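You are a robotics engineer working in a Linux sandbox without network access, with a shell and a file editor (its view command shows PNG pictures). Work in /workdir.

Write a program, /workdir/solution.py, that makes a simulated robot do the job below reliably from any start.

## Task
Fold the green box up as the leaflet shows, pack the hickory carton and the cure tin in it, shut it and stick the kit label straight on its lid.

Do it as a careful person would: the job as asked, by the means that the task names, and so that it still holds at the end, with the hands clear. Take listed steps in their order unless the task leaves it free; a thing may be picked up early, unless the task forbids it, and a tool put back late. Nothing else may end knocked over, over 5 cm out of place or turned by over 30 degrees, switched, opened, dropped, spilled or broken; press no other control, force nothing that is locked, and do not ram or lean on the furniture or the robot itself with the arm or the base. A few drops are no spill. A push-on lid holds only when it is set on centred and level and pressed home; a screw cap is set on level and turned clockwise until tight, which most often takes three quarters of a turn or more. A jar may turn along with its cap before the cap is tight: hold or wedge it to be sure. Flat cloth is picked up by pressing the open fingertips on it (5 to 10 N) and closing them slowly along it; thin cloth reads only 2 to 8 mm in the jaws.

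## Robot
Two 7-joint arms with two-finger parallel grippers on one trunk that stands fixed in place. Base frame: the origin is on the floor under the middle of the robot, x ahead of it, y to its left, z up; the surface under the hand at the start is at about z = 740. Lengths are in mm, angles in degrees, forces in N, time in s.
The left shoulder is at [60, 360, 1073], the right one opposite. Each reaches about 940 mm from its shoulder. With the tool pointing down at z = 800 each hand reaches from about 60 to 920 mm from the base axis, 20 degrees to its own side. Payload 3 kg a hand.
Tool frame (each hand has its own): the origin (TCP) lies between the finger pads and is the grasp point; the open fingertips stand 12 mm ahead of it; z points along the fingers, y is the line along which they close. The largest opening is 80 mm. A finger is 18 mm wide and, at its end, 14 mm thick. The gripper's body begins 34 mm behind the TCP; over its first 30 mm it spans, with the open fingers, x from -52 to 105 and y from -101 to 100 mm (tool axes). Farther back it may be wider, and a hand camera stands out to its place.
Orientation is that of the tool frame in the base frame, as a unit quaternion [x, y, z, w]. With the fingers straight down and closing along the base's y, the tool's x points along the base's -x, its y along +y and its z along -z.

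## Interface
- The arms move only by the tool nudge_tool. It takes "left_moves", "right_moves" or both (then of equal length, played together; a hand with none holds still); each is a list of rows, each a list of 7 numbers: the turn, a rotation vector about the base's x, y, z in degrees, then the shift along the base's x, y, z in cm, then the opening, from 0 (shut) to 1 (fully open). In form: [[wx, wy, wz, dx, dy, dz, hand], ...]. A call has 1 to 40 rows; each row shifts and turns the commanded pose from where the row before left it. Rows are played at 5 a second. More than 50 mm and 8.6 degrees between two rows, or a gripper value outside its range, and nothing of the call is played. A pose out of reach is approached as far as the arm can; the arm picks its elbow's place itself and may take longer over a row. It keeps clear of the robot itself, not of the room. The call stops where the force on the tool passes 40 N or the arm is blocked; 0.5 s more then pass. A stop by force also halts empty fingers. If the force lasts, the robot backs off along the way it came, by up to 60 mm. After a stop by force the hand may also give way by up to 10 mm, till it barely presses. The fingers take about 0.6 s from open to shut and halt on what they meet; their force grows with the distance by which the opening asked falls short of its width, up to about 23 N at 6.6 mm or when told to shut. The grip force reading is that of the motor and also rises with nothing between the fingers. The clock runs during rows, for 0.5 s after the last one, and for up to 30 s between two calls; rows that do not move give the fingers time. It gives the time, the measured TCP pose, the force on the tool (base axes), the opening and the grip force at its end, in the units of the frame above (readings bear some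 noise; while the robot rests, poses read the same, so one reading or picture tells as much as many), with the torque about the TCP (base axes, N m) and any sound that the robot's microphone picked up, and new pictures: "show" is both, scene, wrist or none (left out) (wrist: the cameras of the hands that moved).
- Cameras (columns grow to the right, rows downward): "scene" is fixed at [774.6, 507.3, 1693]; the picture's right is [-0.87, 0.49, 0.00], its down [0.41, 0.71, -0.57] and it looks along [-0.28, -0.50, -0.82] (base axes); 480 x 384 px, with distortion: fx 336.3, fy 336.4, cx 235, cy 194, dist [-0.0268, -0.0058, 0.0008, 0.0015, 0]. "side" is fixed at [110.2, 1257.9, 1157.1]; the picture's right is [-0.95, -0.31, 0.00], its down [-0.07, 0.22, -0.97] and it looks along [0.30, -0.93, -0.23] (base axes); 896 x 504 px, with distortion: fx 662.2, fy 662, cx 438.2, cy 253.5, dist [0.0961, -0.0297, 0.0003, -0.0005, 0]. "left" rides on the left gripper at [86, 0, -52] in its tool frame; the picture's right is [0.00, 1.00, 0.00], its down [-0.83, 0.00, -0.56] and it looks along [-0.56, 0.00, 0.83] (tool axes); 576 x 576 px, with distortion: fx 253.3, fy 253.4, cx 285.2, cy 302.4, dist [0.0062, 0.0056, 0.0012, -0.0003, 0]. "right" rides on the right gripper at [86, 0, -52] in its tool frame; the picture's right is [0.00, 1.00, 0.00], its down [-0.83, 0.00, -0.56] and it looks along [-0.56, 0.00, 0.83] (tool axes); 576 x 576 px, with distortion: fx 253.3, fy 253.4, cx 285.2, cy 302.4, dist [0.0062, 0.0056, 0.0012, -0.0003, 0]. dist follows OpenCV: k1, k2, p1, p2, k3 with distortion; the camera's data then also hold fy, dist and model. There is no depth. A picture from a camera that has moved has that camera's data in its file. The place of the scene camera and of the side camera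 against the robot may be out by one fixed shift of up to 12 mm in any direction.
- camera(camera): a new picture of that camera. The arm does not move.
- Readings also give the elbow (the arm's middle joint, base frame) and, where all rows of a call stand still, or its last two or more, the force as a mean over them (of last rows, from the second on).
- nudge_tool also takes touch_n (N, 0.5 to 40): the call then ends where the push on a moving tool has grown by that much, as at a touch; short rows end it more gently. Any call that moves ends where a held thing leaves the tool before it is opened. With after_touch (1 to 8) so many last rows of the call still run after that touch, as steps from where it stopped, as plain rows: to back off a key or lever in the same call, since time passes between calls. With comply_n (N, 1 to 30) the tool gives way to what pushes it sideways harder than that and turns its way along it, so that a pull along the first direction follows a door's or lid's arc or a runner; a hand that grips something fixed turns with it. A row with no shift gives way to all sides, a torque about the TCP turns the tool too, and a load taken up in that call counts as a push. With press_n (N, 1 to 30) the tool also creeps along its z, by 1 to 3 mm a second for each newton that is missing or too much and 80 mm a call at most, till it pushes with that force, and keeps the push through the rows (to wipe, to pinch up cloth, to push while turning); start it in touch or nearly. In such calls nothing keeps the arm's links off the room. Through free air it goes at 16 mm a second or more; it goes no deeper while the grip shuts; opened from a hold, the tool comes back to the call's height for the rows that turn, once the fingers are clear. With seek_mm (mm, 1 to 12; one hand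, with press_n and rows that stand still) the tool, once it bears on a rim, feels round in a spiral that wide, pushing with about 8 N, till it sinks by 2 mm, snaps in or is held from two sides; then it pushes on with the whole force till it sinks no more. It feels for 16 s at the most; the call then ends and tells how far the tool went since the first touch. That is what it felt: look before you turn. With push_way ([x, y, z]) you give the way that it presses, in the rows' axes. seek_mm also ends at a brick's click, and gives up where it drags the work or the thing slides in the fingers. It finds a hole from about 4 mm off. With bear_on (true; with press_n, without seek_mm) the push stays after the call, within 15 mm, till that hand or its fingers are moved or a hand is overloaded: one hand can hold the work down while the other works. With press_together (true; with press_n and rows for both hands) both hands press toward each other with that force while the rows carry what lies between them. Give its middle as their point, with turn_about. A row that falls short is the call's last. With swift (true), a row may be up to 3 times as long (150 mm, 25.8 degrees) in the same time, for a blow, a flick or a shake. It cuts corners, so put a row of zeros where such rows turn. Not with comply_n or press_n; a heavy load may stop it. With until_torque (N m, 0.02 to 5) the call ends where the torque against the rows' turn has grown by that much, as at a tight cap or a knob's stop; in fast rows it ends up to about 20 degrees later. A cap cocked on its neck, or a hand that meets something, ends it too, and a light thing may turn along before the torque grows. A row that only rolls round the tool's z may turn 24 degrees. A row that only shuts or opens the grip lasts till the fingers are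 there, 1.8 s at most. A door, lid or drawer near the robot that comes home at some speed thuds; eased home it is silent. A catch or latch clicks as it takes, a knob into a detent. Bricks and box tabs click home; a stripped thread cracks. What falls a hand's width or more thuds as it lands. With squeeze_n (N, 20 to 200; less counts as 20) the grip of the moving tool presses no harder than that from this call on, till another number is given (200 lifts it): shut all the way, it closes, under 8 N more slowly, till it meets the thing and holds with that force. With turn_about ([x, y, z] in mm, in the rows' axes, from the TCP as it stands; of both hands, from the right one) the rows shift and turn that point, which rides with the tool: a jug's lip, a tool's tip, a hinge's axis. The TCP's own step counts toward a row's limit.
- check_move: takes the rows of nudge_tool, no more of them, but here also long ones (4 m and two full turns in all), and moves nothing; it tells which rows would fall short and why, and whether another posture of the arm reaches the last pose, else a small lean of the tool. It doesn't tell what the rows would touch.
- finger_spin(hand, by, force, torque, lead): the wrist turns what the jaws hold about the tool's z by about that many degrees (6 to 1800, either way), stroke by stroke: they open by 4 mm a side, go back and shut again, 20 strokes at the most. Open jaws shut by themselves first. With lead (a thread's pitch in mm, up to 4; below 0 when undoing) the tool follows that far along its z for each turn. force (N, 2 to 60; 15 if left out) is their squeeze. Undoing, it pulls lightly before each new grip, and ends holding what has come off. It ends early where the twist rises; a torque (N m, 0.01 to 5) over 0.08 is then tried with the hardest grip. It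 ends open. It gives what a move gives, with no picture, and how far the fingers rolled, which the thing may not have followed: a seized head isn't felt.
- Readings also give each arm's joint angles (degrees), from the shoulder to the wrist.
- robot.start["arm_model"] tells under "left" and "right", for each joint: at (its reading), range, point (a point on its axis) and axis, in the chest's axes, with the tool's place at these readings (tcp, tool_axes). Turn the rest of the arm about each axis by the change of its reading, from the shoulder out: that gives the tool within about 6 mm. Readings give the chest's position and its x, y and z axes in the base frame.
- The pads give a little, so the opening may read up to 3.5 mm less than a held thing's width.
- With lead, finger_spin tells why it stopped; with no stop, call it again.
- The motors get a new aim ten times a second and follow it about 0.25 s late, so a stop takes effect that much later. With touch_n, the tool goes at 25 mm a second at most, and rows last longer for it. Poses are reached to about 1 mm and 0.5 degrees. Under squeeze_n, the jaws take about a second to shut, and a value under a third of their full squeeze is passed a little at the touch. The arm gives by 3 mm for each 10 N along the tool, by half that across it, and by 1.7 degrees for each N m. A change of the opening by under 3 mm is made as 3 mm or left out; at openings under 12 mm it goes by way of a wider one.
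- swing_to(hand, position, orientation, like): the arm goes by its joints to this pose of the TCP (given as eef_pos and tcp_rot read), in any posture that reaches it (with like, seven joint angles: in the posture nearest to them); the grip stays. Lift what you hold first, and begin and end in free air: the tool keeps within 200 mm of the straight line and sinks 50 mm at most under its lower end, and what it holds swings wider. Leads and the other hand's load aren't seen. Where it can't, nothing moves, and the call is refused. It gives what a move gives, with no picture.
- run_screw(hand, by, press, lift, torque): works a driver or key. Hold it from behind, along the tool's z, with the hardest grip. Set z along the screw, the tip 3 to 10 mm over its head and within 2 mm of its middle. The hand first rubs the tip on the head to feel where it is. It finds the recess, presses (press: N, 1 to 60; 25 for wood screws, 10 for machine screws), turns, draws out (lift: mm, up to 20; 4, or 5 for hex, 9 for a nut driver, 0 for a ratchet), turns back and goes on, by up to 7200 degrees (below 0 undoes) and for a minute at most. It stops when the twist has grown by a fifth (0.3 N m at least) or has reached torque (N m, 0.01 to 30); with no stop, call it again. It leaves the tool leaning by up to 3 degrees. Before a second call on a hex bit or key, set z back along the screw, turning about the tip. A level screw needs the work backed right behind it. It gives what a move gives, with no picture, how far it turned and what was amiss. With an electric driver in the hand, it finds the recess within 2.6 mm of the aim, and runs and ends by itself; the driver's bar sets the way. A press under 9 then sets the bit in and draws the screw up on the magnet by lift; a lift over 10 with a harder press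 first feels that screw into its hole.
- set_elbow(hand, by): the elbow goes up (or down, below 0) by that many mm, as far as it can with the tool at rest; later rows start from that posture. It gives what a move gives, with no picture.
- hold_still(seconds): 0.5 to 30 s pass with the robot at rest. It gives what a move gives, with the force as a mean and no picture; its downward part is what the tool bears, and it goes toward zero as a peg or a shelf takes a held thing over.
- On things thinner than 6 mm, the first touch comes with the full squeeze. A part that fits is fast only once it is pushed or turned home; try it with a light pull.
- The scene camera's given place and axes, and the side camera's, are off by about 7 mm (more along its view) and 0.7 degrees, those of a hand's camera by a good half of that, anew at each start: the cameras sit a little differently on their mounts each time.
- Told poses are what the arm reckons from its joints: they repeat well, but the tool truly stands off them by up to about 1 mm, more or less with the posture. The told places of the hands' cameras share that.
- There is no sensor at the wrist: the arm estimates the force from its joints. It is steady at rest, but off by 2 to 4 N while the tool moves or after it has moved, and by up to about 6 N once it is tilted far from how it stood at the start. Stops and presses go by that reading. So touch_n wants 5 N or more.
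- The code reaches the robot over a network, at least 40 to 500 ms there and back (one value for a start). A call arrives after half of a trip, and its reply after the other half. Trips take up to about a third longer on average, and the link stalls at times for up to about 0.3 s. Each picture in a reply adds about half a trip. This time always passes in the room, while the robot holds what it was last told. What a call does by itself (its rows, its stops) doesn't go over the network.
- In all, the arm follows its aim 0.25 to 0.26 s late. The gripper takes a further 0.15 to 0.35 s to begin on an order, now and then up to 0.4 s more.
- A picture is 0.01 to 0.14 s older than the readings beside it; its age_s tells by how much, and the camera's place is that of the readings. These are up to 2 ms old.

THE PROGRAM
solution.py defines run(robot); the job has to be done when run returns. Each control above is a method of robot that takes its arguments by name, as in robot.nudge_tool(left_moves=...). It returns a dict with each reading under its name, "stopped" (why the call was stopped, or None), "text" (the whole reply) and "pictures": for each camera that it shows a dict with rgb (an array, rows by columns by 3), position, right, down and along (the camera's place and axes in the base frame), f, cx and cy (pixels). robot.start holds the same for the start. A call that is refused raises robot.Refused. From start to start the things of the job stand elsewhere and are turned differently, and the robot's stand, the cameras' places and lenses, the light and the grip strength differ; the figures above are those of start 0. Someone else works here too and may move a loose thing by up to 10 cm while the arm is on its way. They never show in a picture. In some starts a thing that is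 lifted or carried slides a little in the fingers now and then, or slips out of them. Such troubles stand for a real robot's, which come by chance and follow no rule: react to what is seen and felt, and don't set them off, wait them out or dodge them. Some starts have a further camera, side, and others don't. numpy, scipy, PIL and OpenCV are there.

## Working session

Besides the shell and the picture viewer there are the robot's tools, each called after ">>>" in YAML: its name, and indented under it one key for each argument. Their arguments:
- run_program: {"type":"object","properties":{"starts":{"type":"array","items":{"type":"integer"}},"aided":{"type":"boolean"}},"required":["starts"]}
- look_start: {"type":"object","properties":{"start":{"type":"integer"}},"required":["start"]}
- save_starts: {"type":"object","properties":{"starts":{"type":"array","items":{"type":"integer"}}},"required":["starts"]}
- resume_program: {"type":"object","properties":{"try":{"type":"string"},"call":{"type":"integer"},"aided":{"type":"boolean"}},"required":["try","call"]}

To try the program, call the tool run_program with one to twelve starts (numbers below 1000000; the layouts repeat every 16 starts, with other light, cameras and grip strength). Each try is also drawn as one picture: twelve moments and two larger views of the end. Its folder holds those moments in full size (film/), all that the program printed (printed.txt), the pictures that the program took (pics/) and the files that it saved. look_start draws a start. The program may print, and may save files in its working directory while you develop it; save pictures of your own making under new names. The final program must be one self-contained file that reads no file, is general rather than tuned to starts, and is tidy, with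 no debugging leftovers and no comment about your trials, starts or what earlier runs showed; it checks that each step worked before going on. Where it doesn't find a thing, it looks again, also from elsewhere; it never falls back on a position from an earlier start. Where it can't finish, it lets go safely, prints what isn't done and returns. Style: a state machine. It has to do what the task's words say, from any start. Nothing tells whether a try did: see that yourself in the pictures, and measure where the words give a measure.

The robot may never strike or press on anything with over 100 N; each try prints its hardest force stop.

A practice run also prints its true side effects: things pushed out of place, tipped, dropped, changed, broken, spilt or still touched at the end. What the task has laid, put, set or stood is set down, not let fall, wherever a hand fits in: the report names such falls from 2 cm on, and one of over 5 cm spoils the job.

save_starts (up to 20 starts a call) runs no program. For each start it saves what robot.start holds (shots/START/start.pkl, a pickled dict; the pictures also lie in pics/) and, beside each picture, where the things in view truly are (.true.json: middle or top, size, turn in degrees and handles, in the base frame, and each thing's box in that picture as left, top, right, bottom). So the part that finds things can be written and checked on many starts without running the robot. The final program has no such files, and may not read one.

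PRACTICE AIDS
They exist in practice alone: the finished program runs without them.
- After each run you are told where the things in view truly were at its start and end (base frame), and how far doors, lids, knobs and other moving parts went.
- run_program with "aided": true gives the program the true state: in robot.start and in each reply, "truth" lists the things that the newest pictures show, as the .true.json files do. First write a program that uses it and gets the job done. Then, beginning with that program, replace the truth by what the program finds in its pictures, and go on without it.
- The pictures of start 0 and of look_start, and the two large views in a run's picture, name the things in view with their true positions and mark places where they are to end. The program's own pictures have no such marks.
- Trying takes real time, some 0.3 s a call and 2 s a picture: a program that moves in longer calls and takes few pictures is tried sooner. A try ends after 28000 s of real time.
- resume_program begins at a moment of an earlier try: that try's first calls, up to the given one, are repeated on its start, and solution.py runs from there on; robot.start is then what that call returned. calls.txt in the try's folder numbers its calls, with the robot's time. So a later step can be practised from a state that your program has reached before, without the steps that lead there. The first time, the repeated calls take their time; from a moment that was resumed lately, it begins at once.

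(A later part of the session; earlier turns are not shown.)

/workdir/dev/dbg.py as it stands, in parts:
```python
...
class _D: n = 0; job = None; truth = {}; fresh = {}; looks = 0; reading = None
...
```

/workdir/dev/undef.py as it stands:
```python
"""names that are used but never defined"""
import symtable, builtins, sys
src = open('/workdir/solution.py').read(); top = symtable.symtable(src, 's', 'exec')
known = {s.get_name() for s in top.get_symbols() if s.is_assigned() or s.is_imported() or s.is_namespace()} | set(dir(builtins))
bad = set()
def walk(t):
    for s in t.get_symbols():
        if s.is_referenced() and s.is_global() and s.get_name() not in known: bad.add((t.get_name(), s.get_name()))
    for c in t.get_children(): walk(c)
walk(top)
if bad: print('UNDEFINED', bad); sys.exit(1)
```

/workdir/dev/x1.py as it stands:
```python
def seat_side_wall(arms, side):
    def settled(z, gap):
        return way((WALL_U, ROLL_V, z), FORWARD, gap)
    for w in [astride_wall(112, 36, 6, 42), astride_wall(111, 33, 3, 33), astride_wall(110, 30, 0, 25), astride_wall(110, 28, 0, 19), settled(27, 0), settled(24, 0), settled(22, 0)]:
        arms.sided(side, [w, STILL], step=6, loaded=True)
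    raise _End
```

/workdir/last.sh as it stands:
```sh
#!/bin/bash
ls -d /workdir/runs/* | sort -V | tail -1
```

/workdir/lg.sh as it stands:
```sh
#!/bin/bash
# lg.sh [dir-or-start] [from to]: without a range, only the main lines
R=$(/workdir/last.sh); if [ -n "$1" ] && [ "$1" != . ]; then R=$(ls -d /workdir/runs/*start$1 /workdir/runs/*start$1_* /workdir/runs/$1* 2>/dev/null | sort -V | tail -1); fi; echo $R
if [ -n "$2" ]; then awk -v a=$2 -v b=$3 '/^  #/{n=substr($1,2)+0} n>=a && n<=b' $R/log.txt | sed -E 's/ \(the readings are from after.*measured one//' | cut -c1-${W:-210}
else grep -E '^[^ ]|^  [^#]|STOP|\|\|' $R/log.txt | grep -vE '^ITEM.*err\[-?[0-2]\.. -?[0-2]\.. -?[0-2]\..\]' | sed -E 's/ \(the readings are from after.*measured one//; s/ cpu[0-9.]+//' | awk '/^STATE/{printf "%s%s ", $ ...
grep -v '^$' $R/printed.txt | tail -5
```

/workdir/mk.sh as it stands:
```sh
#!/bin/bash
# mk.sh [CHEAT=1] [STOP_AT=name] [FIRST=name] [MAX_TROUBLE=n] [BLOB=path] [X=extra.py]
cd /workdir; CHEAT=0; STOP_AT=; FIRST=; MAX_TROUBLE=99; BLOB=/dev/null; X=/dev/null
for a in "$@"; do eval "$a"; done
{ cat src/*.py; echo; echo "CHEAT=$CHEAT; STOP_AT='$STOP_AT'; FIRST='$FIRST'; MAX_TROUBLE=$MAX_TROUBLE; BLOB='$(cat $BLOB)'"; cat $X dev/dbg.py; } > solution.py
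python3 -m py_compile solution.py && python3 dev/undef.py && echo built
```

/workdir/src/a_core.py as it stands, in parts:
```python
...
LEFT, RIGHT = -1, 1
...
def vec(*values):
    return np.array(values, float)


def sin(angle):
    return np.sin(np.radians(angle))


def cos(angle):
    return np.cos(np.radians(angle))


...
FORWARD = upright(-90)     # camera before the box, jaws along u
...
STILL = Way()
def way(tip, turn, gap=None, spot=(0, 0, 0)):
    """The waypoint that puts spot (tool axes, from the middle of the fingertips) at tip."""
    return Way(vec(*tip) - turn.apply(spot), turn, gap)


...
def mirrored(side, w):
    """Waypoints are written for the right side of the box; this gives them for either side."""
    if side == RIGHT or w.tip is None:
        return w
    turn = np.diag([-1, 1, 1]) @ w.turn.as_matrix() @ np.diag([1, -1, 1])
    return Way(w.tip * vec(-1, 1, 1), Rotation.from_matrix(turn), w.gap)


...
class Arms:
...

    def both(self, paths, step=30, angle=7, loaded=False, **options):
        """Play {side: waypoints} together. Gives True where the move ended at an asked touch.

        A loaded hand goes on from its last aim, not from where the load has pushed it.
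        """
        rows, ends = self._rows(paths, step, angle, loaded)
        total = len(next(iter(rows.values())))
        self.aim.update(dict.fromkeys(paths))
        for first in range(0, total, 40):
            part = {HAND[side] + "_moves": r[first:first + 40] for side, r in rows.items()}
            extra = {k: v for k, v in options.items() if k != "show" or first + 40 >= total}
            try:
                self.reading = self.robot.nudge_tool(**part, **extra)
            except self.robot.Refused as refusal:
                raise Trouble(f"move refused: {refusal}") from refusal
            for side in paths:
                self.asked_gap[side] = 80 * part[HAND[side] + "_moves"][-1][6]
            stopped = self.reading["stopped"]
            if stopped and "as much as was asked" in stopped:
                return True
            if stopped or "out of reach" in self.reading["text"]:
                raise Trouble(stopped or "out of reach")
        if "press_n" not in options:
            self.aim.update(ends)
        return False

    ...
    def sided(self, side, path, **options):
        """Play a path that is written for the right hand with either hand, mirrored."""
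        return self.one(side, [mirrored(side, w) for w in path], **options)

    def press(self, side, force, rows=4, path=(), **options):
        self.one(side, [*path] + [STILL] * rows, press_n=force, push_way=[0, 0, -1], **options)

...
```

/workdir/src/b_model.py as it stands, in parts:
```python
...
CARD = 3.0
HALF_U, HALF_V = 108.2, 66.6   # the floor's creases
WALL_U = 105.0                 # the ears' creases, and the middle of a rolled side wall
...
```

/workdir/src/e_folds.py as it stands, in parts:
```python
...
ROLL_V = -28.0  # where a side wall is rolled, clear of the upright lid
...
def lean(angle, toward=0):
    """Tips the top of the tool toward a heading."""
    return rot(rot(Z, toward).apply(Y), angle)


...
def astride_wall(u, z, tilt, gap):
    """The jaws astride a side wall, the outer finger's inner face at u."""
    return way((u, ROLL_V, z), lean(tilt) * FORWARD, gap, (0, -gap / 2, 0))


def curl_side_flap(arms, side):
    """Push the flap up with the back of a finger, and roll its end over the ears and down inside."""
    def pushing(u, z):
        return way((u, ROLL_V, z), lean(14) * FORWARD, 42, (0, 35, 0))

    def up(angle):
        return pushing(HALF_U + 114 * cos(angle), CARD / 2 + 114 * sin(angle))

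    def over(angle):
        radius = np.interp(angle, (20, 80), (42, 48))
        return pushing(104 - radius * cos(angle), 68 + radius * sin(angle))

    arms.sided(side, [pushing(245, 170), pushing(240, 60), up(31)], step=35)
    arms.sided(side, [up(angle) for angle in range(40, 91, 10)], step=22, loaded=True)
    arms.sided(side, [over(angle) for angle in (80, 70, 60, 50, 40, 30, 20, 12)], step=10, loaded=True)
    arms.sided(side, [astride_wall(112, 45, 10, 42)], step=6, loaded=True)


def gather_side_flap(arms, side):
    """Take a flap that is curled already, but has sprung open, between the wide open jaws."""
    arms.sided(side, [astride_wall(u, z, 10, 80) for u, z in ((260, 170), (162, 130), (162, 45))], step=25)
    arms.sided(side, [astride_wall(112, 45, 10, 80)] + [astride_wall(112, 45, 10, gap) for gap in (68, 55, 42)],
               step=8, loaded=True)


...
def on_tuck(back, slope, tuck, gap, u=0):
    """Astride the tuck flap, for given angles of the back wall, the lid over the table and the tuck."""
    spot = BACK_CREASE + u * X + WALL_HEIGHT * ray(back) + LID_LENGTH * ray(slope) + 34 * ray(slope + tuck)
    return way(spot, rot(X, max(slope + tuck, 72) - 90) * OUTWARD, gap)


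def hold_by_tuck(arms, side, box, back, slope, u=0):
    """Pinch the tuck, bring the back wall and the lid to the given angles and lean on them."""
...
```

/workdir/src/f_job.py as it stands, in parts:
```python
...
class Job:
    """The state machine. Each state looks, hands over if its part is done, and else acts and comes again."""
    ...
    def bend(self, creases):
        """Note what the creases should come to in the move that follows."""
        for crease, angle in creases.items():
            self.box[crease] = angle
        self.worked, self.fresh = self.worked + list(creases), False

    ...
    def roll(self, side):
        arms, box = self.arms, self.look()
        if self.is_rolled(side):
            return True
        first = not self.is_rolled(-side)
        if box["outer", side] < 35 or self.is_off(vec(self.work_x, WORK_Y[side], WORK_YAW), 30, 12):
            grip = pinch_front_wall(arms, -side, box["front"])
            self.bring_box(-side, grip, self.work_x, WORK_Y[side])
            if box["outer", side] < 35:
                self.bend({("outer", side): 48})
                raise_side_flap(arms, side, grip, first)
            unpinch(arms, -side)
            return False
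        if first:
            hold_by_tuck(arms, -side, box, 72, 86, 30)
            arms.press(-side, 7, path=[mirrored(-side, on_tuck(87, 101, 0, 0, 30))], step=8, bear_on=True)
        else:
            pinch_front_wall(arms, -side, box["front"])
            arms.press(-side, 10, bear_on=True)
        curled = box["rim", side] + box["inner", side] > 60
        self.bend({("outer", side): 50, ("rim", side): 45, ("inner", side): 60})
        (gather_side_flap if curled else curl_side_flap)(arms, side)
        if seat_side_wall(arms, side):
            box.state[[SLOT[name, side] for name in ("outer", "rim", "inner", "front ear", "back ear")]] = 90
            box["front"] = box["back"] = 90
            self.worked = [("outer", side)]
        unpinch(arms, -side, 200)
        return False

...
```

View /workdir/runs/092_start13/film.png

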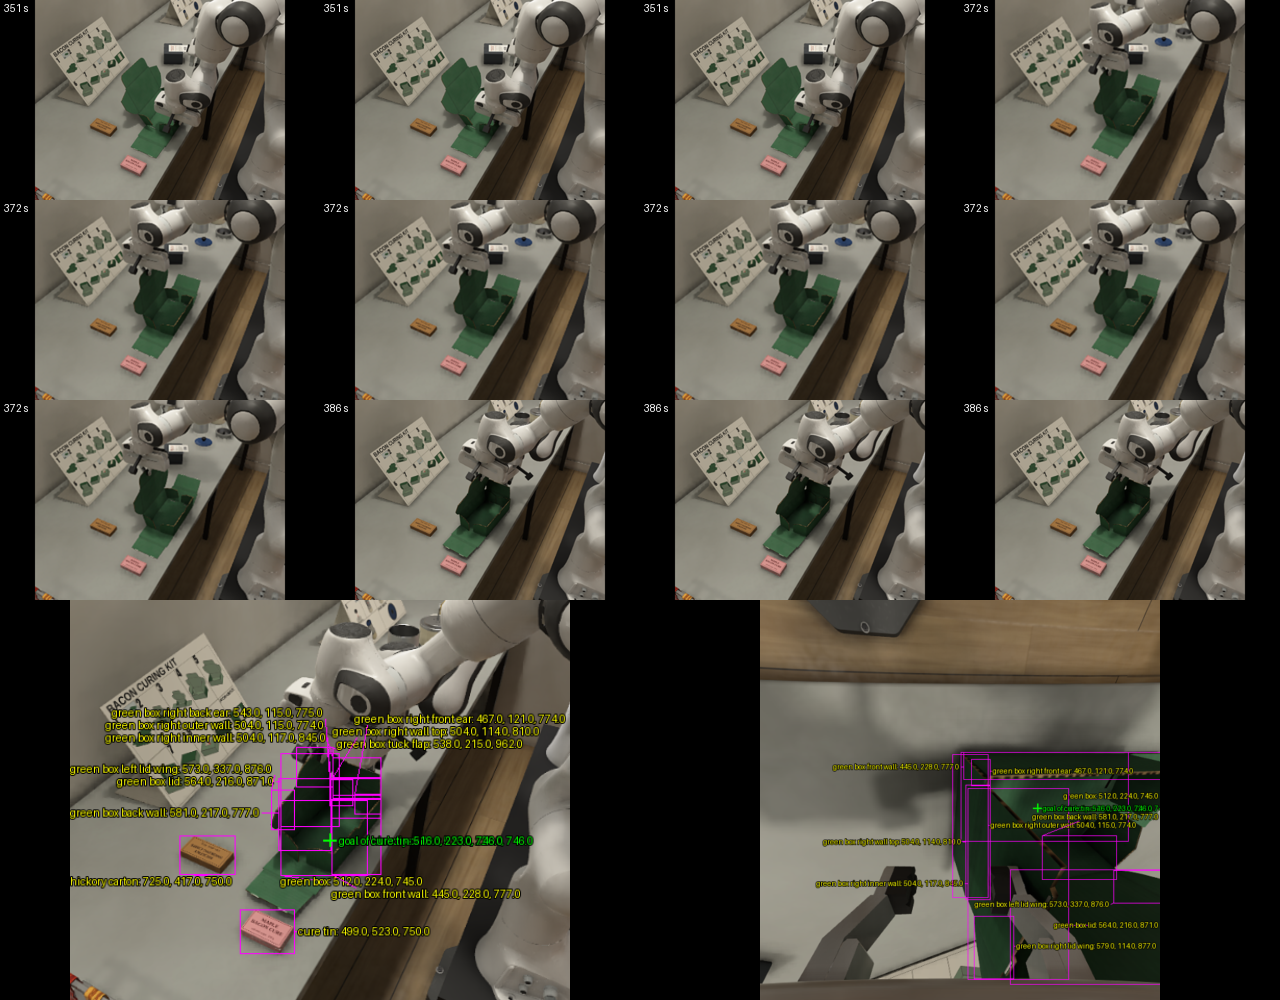

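```bash
cd /workdir; ls runs | tr '\n' ' '; echo; grep -n "def " dev/s2.py dev/s3.py | head -40; sed -n 1,140p dev/s2.py | cut -c1-200
```

```text
002_start3 003_start1 004_start1 005_start1 006_start1 007_start1 008_start1 009_start1 010_start1 011_start1 012_start1 013_start1 014_start1 015_start1 016_start1 017_start1 018_start13 019_start13 020_start13 021_start13 022_start13 023_start13 024_start13 025_start13 026_start13 027_start13 028_start13 029_start13 030_start13 031_start13 032_start13 033_start13 034_start13 035_start13 036_start13 037_start13 038_start13 039_start13 040_start13 041_start13 042_start13 043_start13 044_start13 045_start13 046_start13 047_start13 048_start13 049_start13 050_start13 051_start13 052_start13 053_start13 054_start13 055_start13 056_start13 057_start13 058_start13 059_start13 060_start13 061_start13 062_start13 063_start13 064_start13 065_start13 066_start13 067_start13 068_start13 069_start13 070_start13 071_start13 072_start13 073_start13 074_start13 075_start15 077_start0 077_start1 077_start2 077_start3 077_start4 077_start5 077_start6 077_start7 078_start12 078_start14 078_start15 078_start2 078_start6 079_start13 080_start13 081_start13 082_start13 083_start12 083_start13 083_start2 084_start12 085_start13 086_start13 087_start13 088_start13 089_start2 090_start13 090_start2 091_start13 092_start13 
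dev/s2.py:1:def M(s, w):
dev/s2.py:5:def work(b, s, ws, **kw): return b.go(**{H[s]: [M(s, w) for w in ws]}, **kw)
dev/s2.py:6:def lean(deg, way=0): return rot(np.cross(Z, rot(Z, way).apply(X)), deg)
dev/s2.py:7:def bear(b, h, n): b.go(**{h: [(None,)]*4}, press_n=n, push_way=[0,0,-1], bear_on=True, tag='bear')
dev/s2.py:8:def back_ear_way(a, B0, back=0):
dev/s2.py:14:def back_ear(b, s, B0):
dev/s2.py:21:def front_ear(b, s):
dev/s2.py:23:    def P(a, back=0):
dev/s2.py:32:def raise_flap(b, s, w, rigid=False):
dev/s2.py:43:def shift(b, h, w, x, y, yaw):
dev/s2.py:48:def roll_flap(b, s, V=-5, g=42):
dev/s2.py:67:def unpinch(b, s, op=0.5):
dev/s2.py:70:def pinch_ear(b, s, B):
dev/s2.py:79:def pinch_tuck(b, s, B, lid, u=30):
dev/s2.py:81:    def W(B, lid, op):
dev/s3.py:1:def pack(b, name, s):
dev/s3.py:12:def pinch_side(b, s, v=-38):
dev/s3.py:16:def wing_way(w, G, g=70, S=76):
dev/s3.py:20:def crease_wing(b, s, G, gaps=(40, 24, 14), carry=None):
dev/s3.py:27:def squeeze_wing(b, s, G, gaps):
dev/s3.py:29:    def p(u, g):
dev/s3.py:35:def lid_angle(b): return b.truth['green box back wall']['now']+b.truth['green box lid']['now']
dev/s3.py:36:def crease_tuck(b, s, G0, u=45, d=36):
dev/s3.py:38:    def W(G, tau, op):
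dev/s3.py:49:def TW(G, tau, op, u=45, d=36):
dev/s3.py:51:def hold_tuck(b, s, G0, u=0):
dev/s3.py:57:def let_tuck(b, s):
dev/s3.py:60:def fold_tuck(b, s, u=0, top=106):
dev/s3.py:67:def shut_way(G, tau, l, g=None, d=35):
dev/s3.py:74:def shut(b, G0, t0):
def M(s, w):
    """waypoint for the right side, mirrored to side s"""
    if s > 0 or w[0] is None: return w
    return (w[0]*A(-1,1,1), Rot.from_matrix(np.diag([-1,1,1])@w[1].as_matrix()@np.diag([1,-1,1])))+tuple(w[2:])
def work(b, s, ws, **kw): return b.go(**{H[s]: [M(s, w) for w in ws]}, **kw)
def lean(deg, way=0): return rot(np.cross(Z, rot(Z, way).apply(X)), deg)
def bear(b, h, n): b.go(**{h: [(None,)]*4}, press_n=n, push_way=[0,0,-1], bear_on=True, tag='bear')
def back_ear_way(a, B0, back=0):
    B = B0+min(14, 90-B0)*cosd(a) if not back else B0
    p = A(105,66.6,1.5)+rot(X, B).apply(A(0,42,0)+rot(-Y, a).apply(A(50,0,-10-back)))
    R = lean(35, np.interp(a, [30,95], [0,-30]))*rot(Z, np.interp(a, [5,95], [0,-90]))*OUT(1)
    g = 70
    return E(p, R, (0,-g/2-7,0), g/80)
def back_ear(b, s, B0):
    w = back_ear_way(0, B0, 14); out = (w[0]+A(45,0,20),)+w[1:]
    work(b, s, [(out[0]+110*Z,)+w[1:], out, w], step=35, tag='behind ear')
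    for a0 in (0, 50, 100):
        work(b, s, [back_ear_way(a, B0) for a in range(a0+10, a0+51, 10)], step=15, ang=8.5, loaded=[H[s]], tag='ear %d' % (a0+50))
    w = back_ear_way(80, B0)
    work(b, s, [back_ear_way(a, B0) for a in range(135, 79, -14)]+[(w[0]+A(25,-15,60),)+w[1:]], step=20, tag='ear off')
def front_ear(b, s):
    R = lean(12)*DOWN
    def P(a, back=0):
        n = rot(Z, a).apply(-Y)
        return T(A(105,-66.6,42)+rot(Z, a).apply(46*X)+n*(1.5+support(DOWN, n)+back), R, 0)
    w = P(0, 12)
    work(b, s, [(w[0]+65*Z,)+w[1:], w], step=35, tag='before ear')
    for a0 in (0, 80):
        work(b, s, [P(a) for a in range(a0+10, a0+81, 10)], step=15, loaded=[H[s]], tag='ear %d' % (a0+80))
    w = P(80)
    work(b, s, [P(a) for a in range(144, 79, -16)]+[(w[0]+A(20,0,70),)+w[1:]], step=25, tag='ear off')
def raise_flap(b, s, w, rigid=False):
    h = H[-s]; toe = (0,-40,0); V = -35
    work(b, s, [E((275,V,110), lean(40)*DOWN, toe, 1), E((275,V,14), lean(40)*DOWN, toe, 1)], step=35)
    b.go(**{h: [about((0,66.6,0), -X, 24, about((0,-66.6,1.5), X, 0 if rigid else 24, w))]}, step=15, tag='lift')
    work(b, s, [E((226,V,14), lean(40)*DOWN, toe, 1)], step=15, tag='under')
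    b.go(**{h: [w]}, step=10, tag='down'); bear(b, h, 10)
    P = lambda a: E((108.2+118*cosd(a), np.interp(a, [20,70], [V,-5]), 1.5+118*sind(a)), lean(np.interp(a, [20,90], [40,15]))*DOWN, toe, 1)
    for a0 in (6, 54):
        work(b, s, [P(a) for a in range(a0+8, a0+49, 8)], step=20, loaded=[H[s]], tag='flap %d' % (a0+48))
    w = P(40)
    work(b, s, [P(a) for a in range(94, 39, -9)]+[(w[0]+A(30,0,70),)+w[1:]], step=25, tag='flap off')
def shift(b, h, w, x, y, yaw):
    b.go(**{h: [(w[0]+4*Z,)+w[1:]]}, step=4)
    b.c = A(x, y, 740); b.B = rot(Z, yaw)
    b.go(**{h: [(w[0]+4*Z,)+w[1:]]}, step=15, ang=4)
    b.go(**{h: [w]}, step=2, tag='shifted')
def roll_flap(b, s, V=-5, g=42):
    h = H[s]; R = lean(14)*DOWN; back = (0, g/2+14, 0); op = g/80
    P = lambda a: E((108.2+114*cosd(a), V, 1.5+114*sind(a)), R, back, op)
    work(b, s, [E((240,V,130), R, back, op), E((240,V,60), R, back, op), P(31)], step=35, tag='behind flap')
    work(b, s, [P(a) for a in range(40, 91, 10)], step=22, loaded=[h], tag='up')
    Q = lambda e: E((104-np.interp(e, [20,80], [42,48])*cosd(e), V, 68+np.interp(e, [20,80], [42,48])*sind(e)), R, back, op)
    for es in ((80,70,60,50), (40,30,20,12)):
        work(b, s, [Q(e) for e in es], step=10, loaded=[h], tag='roll %d' % es[-1])
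    O = lambda u, z, l, g: E((u,V,z), lean(l)*DOWN, (0,-g/2,0), g/80)
    work(b, s, [O(112,45,10,g), O(112,36,6,g)], step=6, loaded=[h], tag='down')
    work(b, s, [O(111,33,3,33), (None,), O(110,31,0,25), (None,)], step=6, loaded=[h], tag='shut')
    for k in range(5):
        b.go(**{h: [(None,)]*8}, press_n=22, push_way=[0,0,-1], tag='press')
        z = b.tip(h)[2]-3
        work(b, s, [T((105.5,V,z), DOWN, 0), (None,), (None,), (None,)], step=6, tag='squeeze')
        gap = b.r[h+'_finger_gap']
        if gap < 10.2 and b.tip(h)[2] < 22.6: break
        work(b, s, [O(110,b.tip(h)[2],0,gap+8), (None,)], step=6, tag='ease')
    work(b, s, [(None,None,0.35)]*3+[T((105,V,110), DOWN, 0.35)], tag='off')
def unpinch(b, s, op=0.5):
    h = H[s]; p, R = b.pose(h)
    b.go(**{h: [(None,None,op)]*3+[(p-R.apply(Z)*50, None), (p-R.apply(Z)*50+A(s*110,-10,50), None)]}, step=30)
def pinch_ear(b, s, B):
    h = H[s]
    w = T((106,66.6-44,48), rot(X,14)*lean(10)*DOWN, 0.6)
    W = lambda a, op: about((0,66.6,1.5), X, a-90, w)[:2]+(op,)
    a = W(B, 0.6)
    work(b, s, [(a[0]+A(0,-25,60),)+a[1:], a], step=30, tag='at ear')
    work(b, s, [(None,None,0)]*2, tag='pinch ear')
    work(b, s, [W(k, 0) for k in np.linspace(B, 91, 6)[1:]], step=8, tag='upright')
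    bear(b, h, 10)
def pinch_tuck(b, s, B, lid, u=30):
    h = H[s]
    def W(B, lid, op):
        p = A(u,66.6,1.5)+rot(X,B).apply(65*Y)+rot(X,B+lid).apply(162*Y)
        return T(p, rot(X,B+lid-90)*OUT(1), op)
    a = W(B, lid, 0.8)
    work(b, s, [(a[0]-a[1].apply(Z)*60+A(0,-90,40),)+a[1:], (a[0]-a[1].apply(Z)*50,)+a[1:], a], step=35, tag='at tuck')
    work(b, s, [(None,None,0)]*2, tag='pinch tuck')
    work(b, s, [W(k, lid, 0) for k in np.linspace(B, 88, 7)[1:]], step=20, tag='upright')
    bear(b, h, 6)
```

```bash
cd /workdir; python3 - <<'E'
import re
p='src/f_job.py'; s=open(p).read()
old=s[s.index("        if first:\n            hold_by_tuck(arms, -side, box, 72, 86, 30)"):s.index("        if seat_side_wall(arms, side):")]
new='''        hold_by_tuck(arms, -side, box, *((72, 86) if first else (90, 82)), 30)
        curled = box["rim", side] + box["inner", side] > 60
        self.bend({("outer", side): 50, ("rim", side): 45, ("inner", side): 60})
        (gather_side_flap if curled else curl_side_flap)(arms, side)
        if first:
            arms.press(-side, 7, path=[mirrored(-side, on_tuck(87, 101, 0, 0, 30))], step=8, bear_on=True)
'''
s=s.replace(old,new); open(p,'w').write(s)
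E
./mk.sh CHEAT=1 MAX_TROUBLE=0 X=dev/x1.py BLOB=runs/090_start13/state131.bin
```

```text
built
```

>>> resume_program:
  try: "090_start13"
  call: 131
  aided: true

```text
start 13: the program ran to its end; ended at 394 s after 15 calls; force stops 1, the hardest at 42 N; side effects: ck box flap is still touched; ck box right side is still touched; ck box right inner is still touched; picture: runs/093_start13/film.png
truly, at the start (base frame, mm): green box middle [557.0, 101.0, 741.0], turned -84.0 degrees; hickory carton middle [721.0, 413.0, 750.0], turned -80.0 degrees; green box inside top [561.0, 101.0, 743.0], turned -84.0 degrees; cure tin middle [501.0, 439.0, 750.0], turned 119.0 degrees; kit label middle [673.0, -256.0, 815.0], turned -63.0 degrees; green box right wall top middle [577.0, -75.0, 741.0], turned to 0.0 degrees (shut 90.0, open 0.0); green box right inner wall middle [581.0, -110.0, 741.0], turned to 0.0 degrees (shut 90.0, open 0.0); green box right outer wall middle [573.0, -40.0, 741.0], turned to 0.0 degrees (shut 90.0, open 0.0); green box right front ear middle [475.0, -44.0, 741.0], turned to -0.0 degrees (shut 90.0, open 0.0); green box right back ear middle [669.0, -23.0, 741.0], turned to 0.0 degrees (shut 90.0, open 0.0); label feeder middle [697.0, -245.0, 777.0], turned -63.0 degrees; green box front wall middle [459.0, 90.0, 741.0], turned to 0.0 degrees (shut 90.0, open 0.0); green box back wall middle [656.0, 111.0, 741.0], turned to -0.0 degrees (shut 90.0, open 0.0); green box left inner wall middle [534.0, 311.0, 741.0], turned to 0.0 degrees (shut 90.0, open 0.0); green box right lid wing middle [767.0, 2.0, 741.0], turned to 0.0 degrees (shut 90.0, open 0.0); green box left wall top middle [538.0, 276.0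, 741.0], turned to 0.0 degrees (shut 90.0, open 0.0)
truly, at the end (base frame, mm): green box middle [497.0, 207.0, 741.0], turned -90.0 degrees; hickory carton middle [725.0, 417.0, 750.0], turned 0.0 degrees; green box inside top [501.0, 207.0, 743.0], turned -90.0 degrees; cure tin middle [499.0, 523.0, 750.0], turned 180.0 degrees; kit label middle [673.0, -256.0, 815.0], turned -63.0 degrees; green box right inner wall middle [497.0, 128.0, 799.0], turned to 94.7 degrees (shut 90.0, open 0.0); green box right wall top middle [497.0, 97.0, 810.0], turned to 22.0 degrees (shut 90.0, open 0.0); green box tuck flap middle [539.0, 207.0, 958.0], turned to -3.9 degrees (shut 90.0, open 0.0); green box right front ear middle [460.0, 102.0, 774.0], turned to 89.4 degrees (shut 90.0, open 0.0); green box right outer wall middle [497.0, 97.0, 774.0], turned to 88.0 degrees (shut 90.0, open 0.0); green box right back ear middle [543.0, 101.0, 779.0], turned to 89.0 degrees (shut 90.0, open 0.0); green box front wall middle [430.0, 207.0, 774.0], turned to 88.4 degrees (shut 90.0, open 0.0); green box right lid wing middle [562.0, 85.0, 868.0], turned to 0.0 degrees (shut 90.0, open 0.0); green box lid middle [563.0, 206.0, 867.0], turned to 30.4 degrees (shut 90.0, open 0.0); green box back wall middle [572.0, 206.0, 773.0], turned to 75.3 degrees (shut 90.0, open 0.0); green box left lid wing middle [563.0, 328.0, 868.0], turned to 0.5 degrees (shut 90.0, open 0.0)
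truly, parts that move: green box right wall top turns from 90 (shut) to 0 (open) degrees: 0 at the start, 0 to 33.4 on the way, 22 at the end; green box right inner wall turns from 90 (shut) to 0 (open) degrees: 0 at the start, 0 to 102.4 on the way, 94.7 at the end; green box right outer wall turns from 90 (shut) to 0 (open) degrees: 0 at the start, 0 to 91 on the way, 88 at the end; green box right front ear turns from 90 (shut) to 0 (open) degrees: -0 at the start, -0 to 110.4 on the way, 89.4 at the end; green box right back ear turns from 90 (shut) to 0 (open) degrees: 0 at the start, 0 to 94.6 on the way, 89 at the end; green box front wall turns from 90 (shut) to 0 (open) degrees: 0 at the start, 0 to 89.7 on the way, 88.4 at the end; green box back wall turns from 90 (shut) to 0 (open) degrees: -0 at the start, -0 to 75.3 on the way, 75.3 at the end; green box left inner wall turns from 90 (shut) to 0 (open) degrees: 0 at the start, 0 to 0 on the way, -0 at the end
```

```bash
cd /workdir; W=190 ./lg.sh 13 135 165
```

```text
/workdir/runs/093_start13
  #135 hold_by_tuck:1224 t=368 | l[-28.8 184.0 197.1] F[1 1 0] g63.8 ## F=90 B=53 lid=9 Lfe=83 Lbe=74 RO=40 Rbe=81 box[0 0] y0
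  #136 pinch:992 t=370 | l[-28.6 184.2 198.3] F[1 2 2] g2.8 ## F=90 B=53 lid=10 tk=9 Lfe=83 Lbe=74 RO=40 Rbe=81 box[1 4] y0 tilt1
  #137 hold_by_tuck:1228 t=373 | l[-30.6 98.8 226.2] F[0 2 2] g2.8 ## F=90 B=72 lid=12 tk=2 Lfe=83 Lbe=74 Rfe=86 Rbe=81 box[-2 -3] y0
  #138 hold_by_tuck:1229 t=375 | l[-30.5 99.2 225.9] F[0 2 6] g2.8 ## F=90 B=72 lid=12 tk=2 Lfe=83 Lbe=74 Rfe=86 Rbe=81 box[-1 -3] y0
  #139 curl_side_flap:1181 t=380 | r[241.2 -26.7 53.2] F[6 -2 6] g40.4 ## B=70 lid=15 Lbe=74 RO=42 Rfe=86 Rbe=81 box[-3 -1] y-1
  #140 curl_side_flap:1182 t=382 | r[142.3 -27.7 106.6] F[-2 -2 -1] g41.6 ## F=89 B=70 lid=15 RO=86 RT=4 RI=4 Rbe=88 box[-3 -2] y-1
  #141 curl_side_flap:1183 t=384 | r[96.0 -27.5 71.5] F[-1 -2 6] g42.0 ## F=89 B=70 lid=15 RT=33 RI=50 Rbe=95 box[-3 -2] y0
  #142 curl_side_flap:1184 t=386 | r[90.0 -25.4 61.9] F[5 -1 26] g41.6 ## F=88 B=70 lid=15 RT=16 RI=87 Rfe=110 Rbe=93 box[-3 -2] y0
  #143 roll:1602 t=390 | l[-31.2 39.6 220.3] F[-5 2 7] g2.8 ## F=88 B=72 lid=35 tk=-5 RT=16 RI=93 Rfe=109 Rbe=93 box[-3 -2] y0
  #144 seat_side_wall:1771 t=391 | r[87.0 -24.8 55.6] F[1 -2 31] g42.2 ## F=88 B=73 lid=34 tk=-5 RT=15 RI=97 Rfe=109 Rbe=92 box[-3 -2] y0
  #145 seat_side_wall:1771 t=393 | r[87.7 -24.8 54.3] F[-3 1 34] g38.8 ## F=88 B=73 lid=33 tk=-5 RT=15 RI=102 box[-2 -2] y0
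  #146 seat_side_wall:1771 t=394 | r[87.2 -23.6 54.8] F[-1 2 2] g47.6 STOP: stopped in row 2 (right hand): the force on the tool passed its limit at 42 N ## F=88 B=75 lid=30 tk=-4 RO=88 RT=2
TROUBLE roll_right stopped in row 2 (right hand): the force on the tool passed its limit at 42 N
END
FINISHED #146 t=394
```

```bash
cd /workdir; python3 - <<'E'
p='src/e_folds.py'; s=open(p).read()
old=s[s.index("def curl_side_flap"):s.index("def gather_side_flap")]
new='''def behind_flap(u, z):
    """The back of the inner finger at (u, z)."""
    return way((u, ROLL_V, z), lean(14) * FORWARD, 42, (0, 35, 0))


def over_wall(angle):
    """Behind the inner wall where it stands at an angle over the side wall's top."""
    radius = np.interp(angle, (20, 80), (42, 48))
    return behind_flap(104 - radius * cos(angle), 68 + radius * sin(angle))


def curl_side_flap(arms, side):
    """Push the flap up with the back of a finger, and begin to roll its end over the ears."""
    def up(angle):
        return behind_flap(HALF_U + 114 * cos(angle), CARD / 2 + 114 * sin(angle))

    arms.sided(side, [behind_flap(245, 170), behind_flap(240, 60), up(31)], step=35)
    arms.sided(side, [up(angle) for angle in range(40, 91, 10)], step=22, loaded=True)
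    arms.sided(side, [over_wall(angle) for angle in (80, 70, 60, 50, 40)], step=10, loaded=True)


'''
s=s.replace(old,new); open(p,'w').write(s)
E
cat > dev/x1.py <<'E'
def seat_side_wall(arms, side):
    def settled(z, gap):
        return way((WALL_U, ROLL_V, z), FORWARD, gap)
    for w in [over_wall(30), over_wall(20), over_wall(12), astride_wall(112, 45, 10, 42), astride_wall(112, 36, 6, 42), astride_wall(111, 33, 3, 33), astride_wall(110, 30, 0, 25), astride_wall(110, 28, 0, 19), settled(27, 0), settled(24, 0), settled(22, 0)]:
        arms.sided(side, [w, STILL], step=6, loaded=True)
    raise _End
E
./mk.sh CHEAT=1 MAX_TROUBLE=0 X=dev/x1.py BLOB=runs/090_start13/state131.bin
```

```text
built
```

>>> resume_program:
  try: "090_start13"
  call: 131
  aided: true

```text
start 13: the program ran to its end; ended at 403 s after 22 calls; force stops 0; side effects: ck box flap is still touched; ck box right side is still touched; ck box right inner is still touched; picture: runs/094_start13/film.png
truly, at the start (base frame, mm): green box middle [557.0, 101.0, 741.0], turned -84.0 degrees; hickory carton middle [721.0, 413.0, 750.0], turned -80.0 degrees; green box inside top [561.0, 101.0, 743.0], turned -84.0 degrees; cure tin middle [501.0, 439.0, 750.0], turned 119.0 degrees; kit label middle [673.0, -256.0, 815.0], turned -63.0 degrees; green box right wall top middle [577.0, -75.0, 741.0], turned to 0.0 degrees (shut 90.0, open 0.0); green box right inner wall middle [581.0, -110.0, 741.0], turned to 0.0 degrees (shut 90.0, open 0.0); green box right outer wall middle [573.0, -40.0, 741.0], turned to 0.0 degrees (shut 90.0, open 0.0); green box right front ear middle [475.0, -44.0, 741.0], turned to -0.0 degrees (shut 90.0, open 0.0); green box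 right back ear middle [669.0, -23.0, 741.0], turned to 0.0 degrees (shut 90.0, open 0.0); label feeder middle [697.0, -245.0, 777.0], turned -63.0 degrees; green box front wall middle [459.0, 90.0, 741.0], turned to 0.0 degrees (shut 90.0, open 0.0); green box back wall middle [656.0, 111.0, 741.0], turned to -0.0 degrees (shut 90.0, open 0.0); green box left inner wall middle [534.0, 311.0, 741.0], turned to 0.0 degrees (shut 90.0, open 0.0); green box right lid wing middle [767.0, 2.0, 741.0], turned to 0.0 degrees (shut 90.0, open 0.0); green box left wall top middle [538.0, 276.0, 741.0], turned to 0.0 degrees (shut 90.0, open 0.0)
truly, at the end (base frame, mm): green box middle [497.0, 202.0, 741.0], turned -90.0 degrees; hickory carton middle [725.0, 417.0, 750.0], turned 0.0 degrees; green box inside top [501.0, 202.0, 743.0], turned -90.0 degrees; cure tin middle [499.0, 523.0, 750.0], turned 180.0 degrees; kit label middle [673.0, -256.0, 815.0], turned -63.0 degrees; green box right front ear middle [460.0, 97.0, 773.0], turned to 89.5 degrees (shut 90.0, open 0.0); green box right inner wall middle [497.0, 109.0, 776.0], turned to 71.9 degrees (shut 90.0, open 0.0); green box right outer wall middle [497.0, 93.0, 774.0], turned to 89.1 degrees (shut 90.0, open 0.0); green box tuck flap middle [537.0, 202.0, 962.0], turned to -0.3 degrees (shut 90.0, open 0.0); green box right wall top middle [497.0, 97.0, 806.0], turned to 91.7 degrees (shut 90.0, open 0.0); green box right back ear middle [536.0, 97.0, 775.0], turned to 89.5 degrees (shut 90.0, open 0.0); green box front wall middle [430.0, 202.0, 774.0], turned to 88.5 degrees (shut 90.0, open 0.0); green box lid middle [555.0, 202.0, 870.0], turned to 15.1 degrees (shut 90.0, open 0.0); green box right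 lid wing middle [555.0, 81.0, 871.0], turned to 0.0 degrees (shut 90.0, open 0.0); green box back wall middle [566.0, 202.0, 774.0], turned to 86.4 degrees (shut 90.0, open 0.0); green box left lid wing middle [555.0, 324.0, 871.0], turned to 0.5 degrees (shut 90.0, open 0.0)
truly, parts that move: green box right wall top turns from 90 (shut) to 0 (open) degrees: 0 at the start, 0 to 99.5 on the way, 91.7 at the end; green box right inner wall turns from 90 (shut) to 0 (open) degrees: 0 at the start, 0 to 71.9 on the way, 71.9 at the end; green box right outer wall turns from 90 (shut) to 0 (open) degrees: 0 at the start, 0 to 90.4 on the way, 89.1 at the end; green box right front ear turns from 90 (shut) to 0 (open) degrees: -0 at the start, -0 to 90 on the way, 89.5 at the end; green box right back ear turns from 90 (shut) to 0 (open) degrees: 0 at the start, 0 to 96.2 on the way, 89.5 at the end; green box front wall turns from 90 (shut) to 0 (open) degrees: 0 at the start, 0 to 89.7 on the way, 88.5 at the end; green box back wall turns from 90 (shut) to 0 (open) degrees: -0 at the start, -0 to 86.4 on the way, 86.4 at the end; green box left inner wall turns from 90 (shut) to 0 (open) degrees: 0 at the start, 0 to 0 on the way, -0 at the end
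```

```bash
cd /workdir; W=190 ./lg.sh 13 139 165
```

```text
/workdir/runs/094_start13
  #139 curl_side_flap:1185 t=378 | r[241.1 -26.9 52.5] F[5 -2 5] g40.8 ## B=71 lid=15 Lbe=74 RO=41 Rfe=86 Rbe=81 box[-4 1] y-1
  #140 curl_side_flap:1186 t=380 | r[142.9 -28.1 106.9] F[-0 -0 -1] g41.6 ## F=89 B=71 lid=15 RO=87 RT=5 RI=4 Rbe=88 box[-1 -2] y0
  #141 curl_side_flap:1187 t=382 | r[103.8 -27.9 89.0] F[-0 -1 3] g41.8 ## F=89 B=70 lid=15 RT=40 RI=14 Rbe=96 box[-1 -2] y0
  #142 roll:1605 t=385 | l[-30.0 36.9 225.6] F[-2 -1 7] g2.8 ## F=89 B=86 lid=16 RT=42 RI=12 box[-1 -2] y0
  #143 seat_side_wall:1774 t=387 | r[100.8 -27.9 82.3] F[-2 -0 4] g41.8 ## F=89 B=86 lid=16 RT=52 RI=12 box[-1 -2] y0
  #144 seat_side_wall:1774 t=388 | r[98.6 -28.0 74.7] F[-1 -1 2] g42.0 ## F=89 B=86 lid=16 RT=62 RI=12 box[0 -2] y0
  #145 seat_side_wall:1774 t=390 | r[96.9 -27.9 69.6] F[-0 -2 3] g42.0 ## F=89 B=86 lid=16 RT=71 RI=12 box[0 -2] y0
  #146 seat_side_wall:1774 t=392 | r[90.9 -27.9 49.8] F[-0 -0 3] g41.8 ## F=88 B=86 lid=16 RT=99 RI=15 box[0 -2] y0
  #147 seat_side_wall:1774 t=393 | r[91.2 -28.0 38.3] F[-3 1 2] g42.0 ## F=88 B=86 lid=15 RT=99 RI=32 box[0 -2] y0
  #148 seat_side_wall:1774 t=395 | r[94.1 -27.6 34.4] F[-2 -0 2] g33.6 ## F=88 B=86 lid=15 RT=100 RI=44 box[0 -2] y0
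  #149 seat_side_wall:1774 t=396 | r[97.3 -27.4 30.3] F[-3 -0 3] g25.0 ## F=89 B=86 lid=15 RT=99 RI=57 box[0 -1] y0
  #150 seat_side_wall:1774 t=398 | r[100.4 -28.0 29.1] F[-2 -1 5] g21.8 ## F=89 B=86 lid=15 RT=98 RI=64 box[1 -1] y0
  #151 seat_side_wall:1774 t=400 | r[101.8 -27.9 29.5] F[-7 1 4] g20.4 ## F=88 B=86 lid=15 RT=92 RI=71 box[2 -2] y0
  #152 seat_side_wall:1774 t=401 | r[101.9 -27.9 29.4] F[-4 -2 12] g20.2 ## F=88 B=86 lid=15 RT=92 RI=71 box[2 -2] y0
  #153 seat_side_wall:1774 t=402 | r[101.9 -27.9 29.4] F[-2 -3 16] g20.2 ## F=88 B=86 lid=15 RT=92 RI=72 box[2 -2] y0
END
FINISHED #153 t=402
```

```bash
cd /workdir; sed -n '144,148p' runs/094_start13/calls.txt | cut -c1-150
cat > dev/x2.py <<'E'
def _run(self, state=None):
    arms = self.arms; arms.frame = vec(498.6, 203.6, -90); arms.asked_gap = {LEFT: 0, RIGHT: 42}; _D.n = 146; side = RIGHT
    def settled(z, gap, u=WALL_U): return way((u, ROLL_V, z), FORWARD, gap)
    for w in [astride_wall(112, 34, 0, 42), astride_wall(113, 30, -8, 32), astride_wall(113, 30, -10, 24), astride_wall(113, 30, -10, 19), astride_wall(112, 30, -8, 14), astride_wall(111, 30, -4, 10), settled(30, 10)]:
        arms.sided(side, [w, STILL], step=6, loaded=True)
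    arms.press(side, 15, rows=6)
    arms.press(side, 25, rows=6)
    raise _End
Job.run = _run
E
./mk.sh CHEAT=1 MAX_TROUBLE=0 X=dev/x2.py BLOB=runs/090_start13/state131.bin
```

```text
144 388.4 s nudge_tool
145 389.7 s nudge_tool
146 391.6 s nudge_tool
147 393.0 s nudge_tool
148 394.9 s nudge_tool
built
```

>>> resume_program:
  try: "094_start13"
  call: 146
  aided: true

```text
start 13: the program ran to its end; ended at 399 s after 5 calls; force stops 0; side effects: ck box flap is still touched; ck box right side is still touched; ck box right inner is still touched; picture: runs/095_start13/film.png
truly, at the start (base frame, mm): green box middle [557.0, 101.0, 741.0], turned -84.0 degrees; hickory carton middle [721.0, 413.0, 750.0], turned -80.0 degrees; green box inside top [561.0, 101.0, 743.0], turned -84.0 degrees; cure tin middle [501.0, 439.0, 750.0], turned 119.0 degrees; kit label middle [673.0, -256.0, 815.0], turned -63.0 degrees; green box right wall top middle [577.0, -75.0, 741.0], turned to 0.0 degrees (shut 90.0, open 0.0); green box right inner wall middle [581.0, -110.0, 741.0], turned to 0.0 degrees (shut 90.0, open 0.0); green box right outer wall middle [573.0, -40.0, 741.0], turned to 0.0 degrees (shut 90.0, open 0.0); green box right front ear middle [475.0, -44.0, 741.0], turned to -0.0 degrees (shut 90.0, open 0.0); green box right back ear middle [669.0, -23.0, 741.0], turned to 0.0 degrees (shut 90.0, open 0.0); label feeder middle [697.0, -245.0, 777.0], turned -63.0 degrees; green box front wall middle [459.0, 90.0, 741.0], turned to 0.0 degrees (shut 90.0, open 0.0); green box back wall middle [656.0, 111.0, 741.0], turned to -0.0 degrees (shut 90.0, open 0.0); green box left inner wall middle [534.0, 311.0, 741.0],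 turned to 0.0 degrees (shut 90.0, open 0.0); green box right lid wing middle [767.0, 2.0, 741.0], turned to 0.0 degrees (shut 90.0, open 0.0); green box left wall top middle [538.0, 276.0, 741.0], turned to 0.0 degrees (shut 90.0, open 0.0)
truly, at the end (base frame, mm): green box middle [499.0, 204.0, 741.0], turned -90.0 degrees; hickory carton middle [725.0, 417.0, 750.0], turned 0.0 degrees; green box inside top [503.0, 204.0, 743.0], turned -90.0 degrees; cure tin middle [499.0, 523.0, 750.0], turned 180.0 degrees; kit label middle [673.0, -256.0, 815.0], turned -63.0 degrees; green box right front ear middle [461.0, 99.0, 773.0], turned to 89.6 degrees (shut 90.0, open 0.0); green box right inner wall middle [498.0, 103.0, 777.0], turned to 108.4 degrees (shut 90.0, open 0.0); green box right outer wall middle [498.0, 95.0, 774.0], turned to 89.8 degrees (shut 90.0, open 0.0); green box tuck flap middle [537.0, 204.0, 962.0], turned to -0.6 degrees (shut 90.0, open 0.0); green box right wall top middle [498.0, 99.0, 808.0], turned to 69.5 degrees (shut 90.0, open 0.0); green box right back ear middle [537.0, 99.0, 775.0], turned to 89.6 degrees (shut 90.0, open 0.0); green box front wall middle [431.0, 204.0, 774.0], turned to 88.5 degrees (shut 90.0, open 0.0); green box lid middle [556.0, 204.0, 870.0], turned to 15.4 degrees (shut 90.0, open 0.0); green box right lid wing middle [555.0, 82.0, 871.0], turned to 0.0 degrees (shut 90.0, open 0.0); green box back wall middle [567.0, 204.0, 774.0], turned to 86.5 degrees (shut 90.0, open 0.0); green box left lid wing middle [556.0, 325.0, 871.0], turned to 0.5 degrees (shut 90.0, open 0.0)
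truly, parts that move: green box right wall top turns from 90 (shut) to 0 (open) degrees: 0 at the start, 0 to 99.3 on the way, 69.5 at the end; green box right inner wall turns from 90 (shut) to 0 (open) degrees: 0 at the start, 0 to 108.4 on the way, 108.4 at the end; green box right outer wall turns from 90 (shut) to 0 (open) degrees: 0 at the start, 0 to 90.4 on the way, 89.8 at the end; green box right front ear turns from 90 (shut) to 0 (open) degrees: -0 at the start, -0 to 90 on the way, 89.6 at the end; green box right back ear turns from 90 (shut) to 0 (open) degrees: 0 at the start, 0 to 96.2 on the way, 89.6 at the end; green box front wall turns from 90 (shut) to 0 (open) degrees: 0 at the start, 0 to 89.7 on the way, 88.5 at the end; green box back wall turns from 90 (shut) to 0 (open) degrees: -0 at the start, -0 to 86.5 on the way, 86.5 at the end; green box left inner wall turns from 90 (shut) to 0 (open) degrees: 0 at the start, 0 to 0 on the way, -0 at the end
```

```bash
cd /workdir; W=190 ./lg.sh 13 139 165
```

```text
/workdir/runs/095_start13
  #147  t=393 | r[91.2 -27.9 33.1] F[-3 1 0] g42.0 ## F=88 B=86 lid=15 RT=99 RI=39 box[-0 -2] y0
  #148  t=395 | r[97.4 -27.8 26.4] F[-3 1 1] g32.4 ## F=88 B=86 lid=16 RT=99 RI=57 box[1 -1] y0
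  #149  t=396 | r[100.5 -27.6 26.9] F[-4 2 1] g27.0 ## F=88 B=86 lid=15 RT=98 RI=64 box[1 -1] y0
  #150  t=398 | r[104.1 -27.4 28.3] F[-2 1 3] g20.4 ## F=88 B=86 lid=15 RT=77 RI=93 box[1 -1] y0
  #151  t=399 | r[105.4 -27.3 28.1] F[-3 1 3] g13.4 STOP: stopped in row 2 (right hand): the held thing left the tool; the commanded pose is now the measured one ## F=88 B=86 lid=15 RT=70 RI
Traceback (most recent call last):
  File "solution.py", line 1871, in run
    try: job.run(_load_job(job, BLOB) if BLOB else None)
         ~~~~~~~^^^^^^^^^^^^^^^^^^^^^^^^^^^^^^^^^^^^^^^^
  File "solution.py", line 1774, in _run
    arms.sided(side, [w, STILL], step=6, loaded=True)
    ~~~~~~~~~~^^^^^^^^^^^^^^^^^^^^^^^^^^^^^^^^^^^^^^^
  File "solution.py", line 191, in sided
    return self.one(side, [mirrored(side, w) for w in path], **options)
           ~~~~~~~~^^^^^^^^^^^^^^^^^^^^^^^^^^^^^^^^^^^^^^^^^^^^^^^^^^^^
  File "solution.py", line 187, in one
    return self.both({side: path}, **options)
           ~~~~~~~~~^^^^^^^^^^^^^^^^^^^^^^^^^
  File "solution.py", line 181, in both
    raise Trouble(stopped or "out of reach")
<run_path>.Trouble: stopped in row 2 (right hand): the held thing left the tool; the commanded pose is now the measured one

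FINISHED #151 t=399
```

```bash
cd /workdir; python3 - <<'E'
p='src/a_core.py'; s=open(p).read()
s=s.replace('''    def both(self, paths, step=30, angle=7, loaded=False, **options):
        """Play {side: waypoints} together. Gives True where the move ended at an asked touch.

        A loaded hand goes on from its last aim, not from where the load has pushed it.
        """''','''    def both(self, paths, step=30, angle=7, loaded=False, giving=False, **options):
        """Play {side: waypoints} together. Gives True where the move ended at an asked touch.

        A loaded hand goes on from its last aim, not from where the load has pushed it. What is
        giving may collapse in the jaws, which ends the move early but is no trouble.
        """''')
s=s.replace('''            if stopped and "as much as was asked" in stopped:
''','''            if stopped and ("as much as was asked" in stopped or giving and "left the tool" in stopped):
''')
open(p,'w').write(s)
E
cat > dev/x2.py <<'E'
def _run(self, state=None):
    arms = self.arms; arms.frame = vec(498.6, 203.6, -90); arms.asked_gap = {LEFT: 0, RIGHT: 42}; _D.n = 146; side = RIGHT
    def settled(z, gap, u=WALL_U): return way((u, ROLL_V, z), FORWARD, gap)
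    for w in [astride_wall(112, 34, 0, 42), astride_wall(113, 30, -8, 32), astride_wall(113, 30, -10, 24), astride_wall(113, 30, -10, 19), astride_wall(112, 30, -8, 14), astride_wall(111, 30, -4, 10), settled(28, 10)]:
        arms.sided(side, [w, STILL], step=6, loaded=True, giving=True)
    arms.press(side, 10, rows=6, giving=True)
    arms.press(side, 18, rows=6, giving=True)
    arms.press(side, 25, rows=6, giving=True)
    raise _End
Job.run = _run
E
./mk.sh CHEAT=1 MAX_TROUBLE=0 X=dev/x2.py BLOB=runs/090_start13/state131.bin
```

```text
built
```

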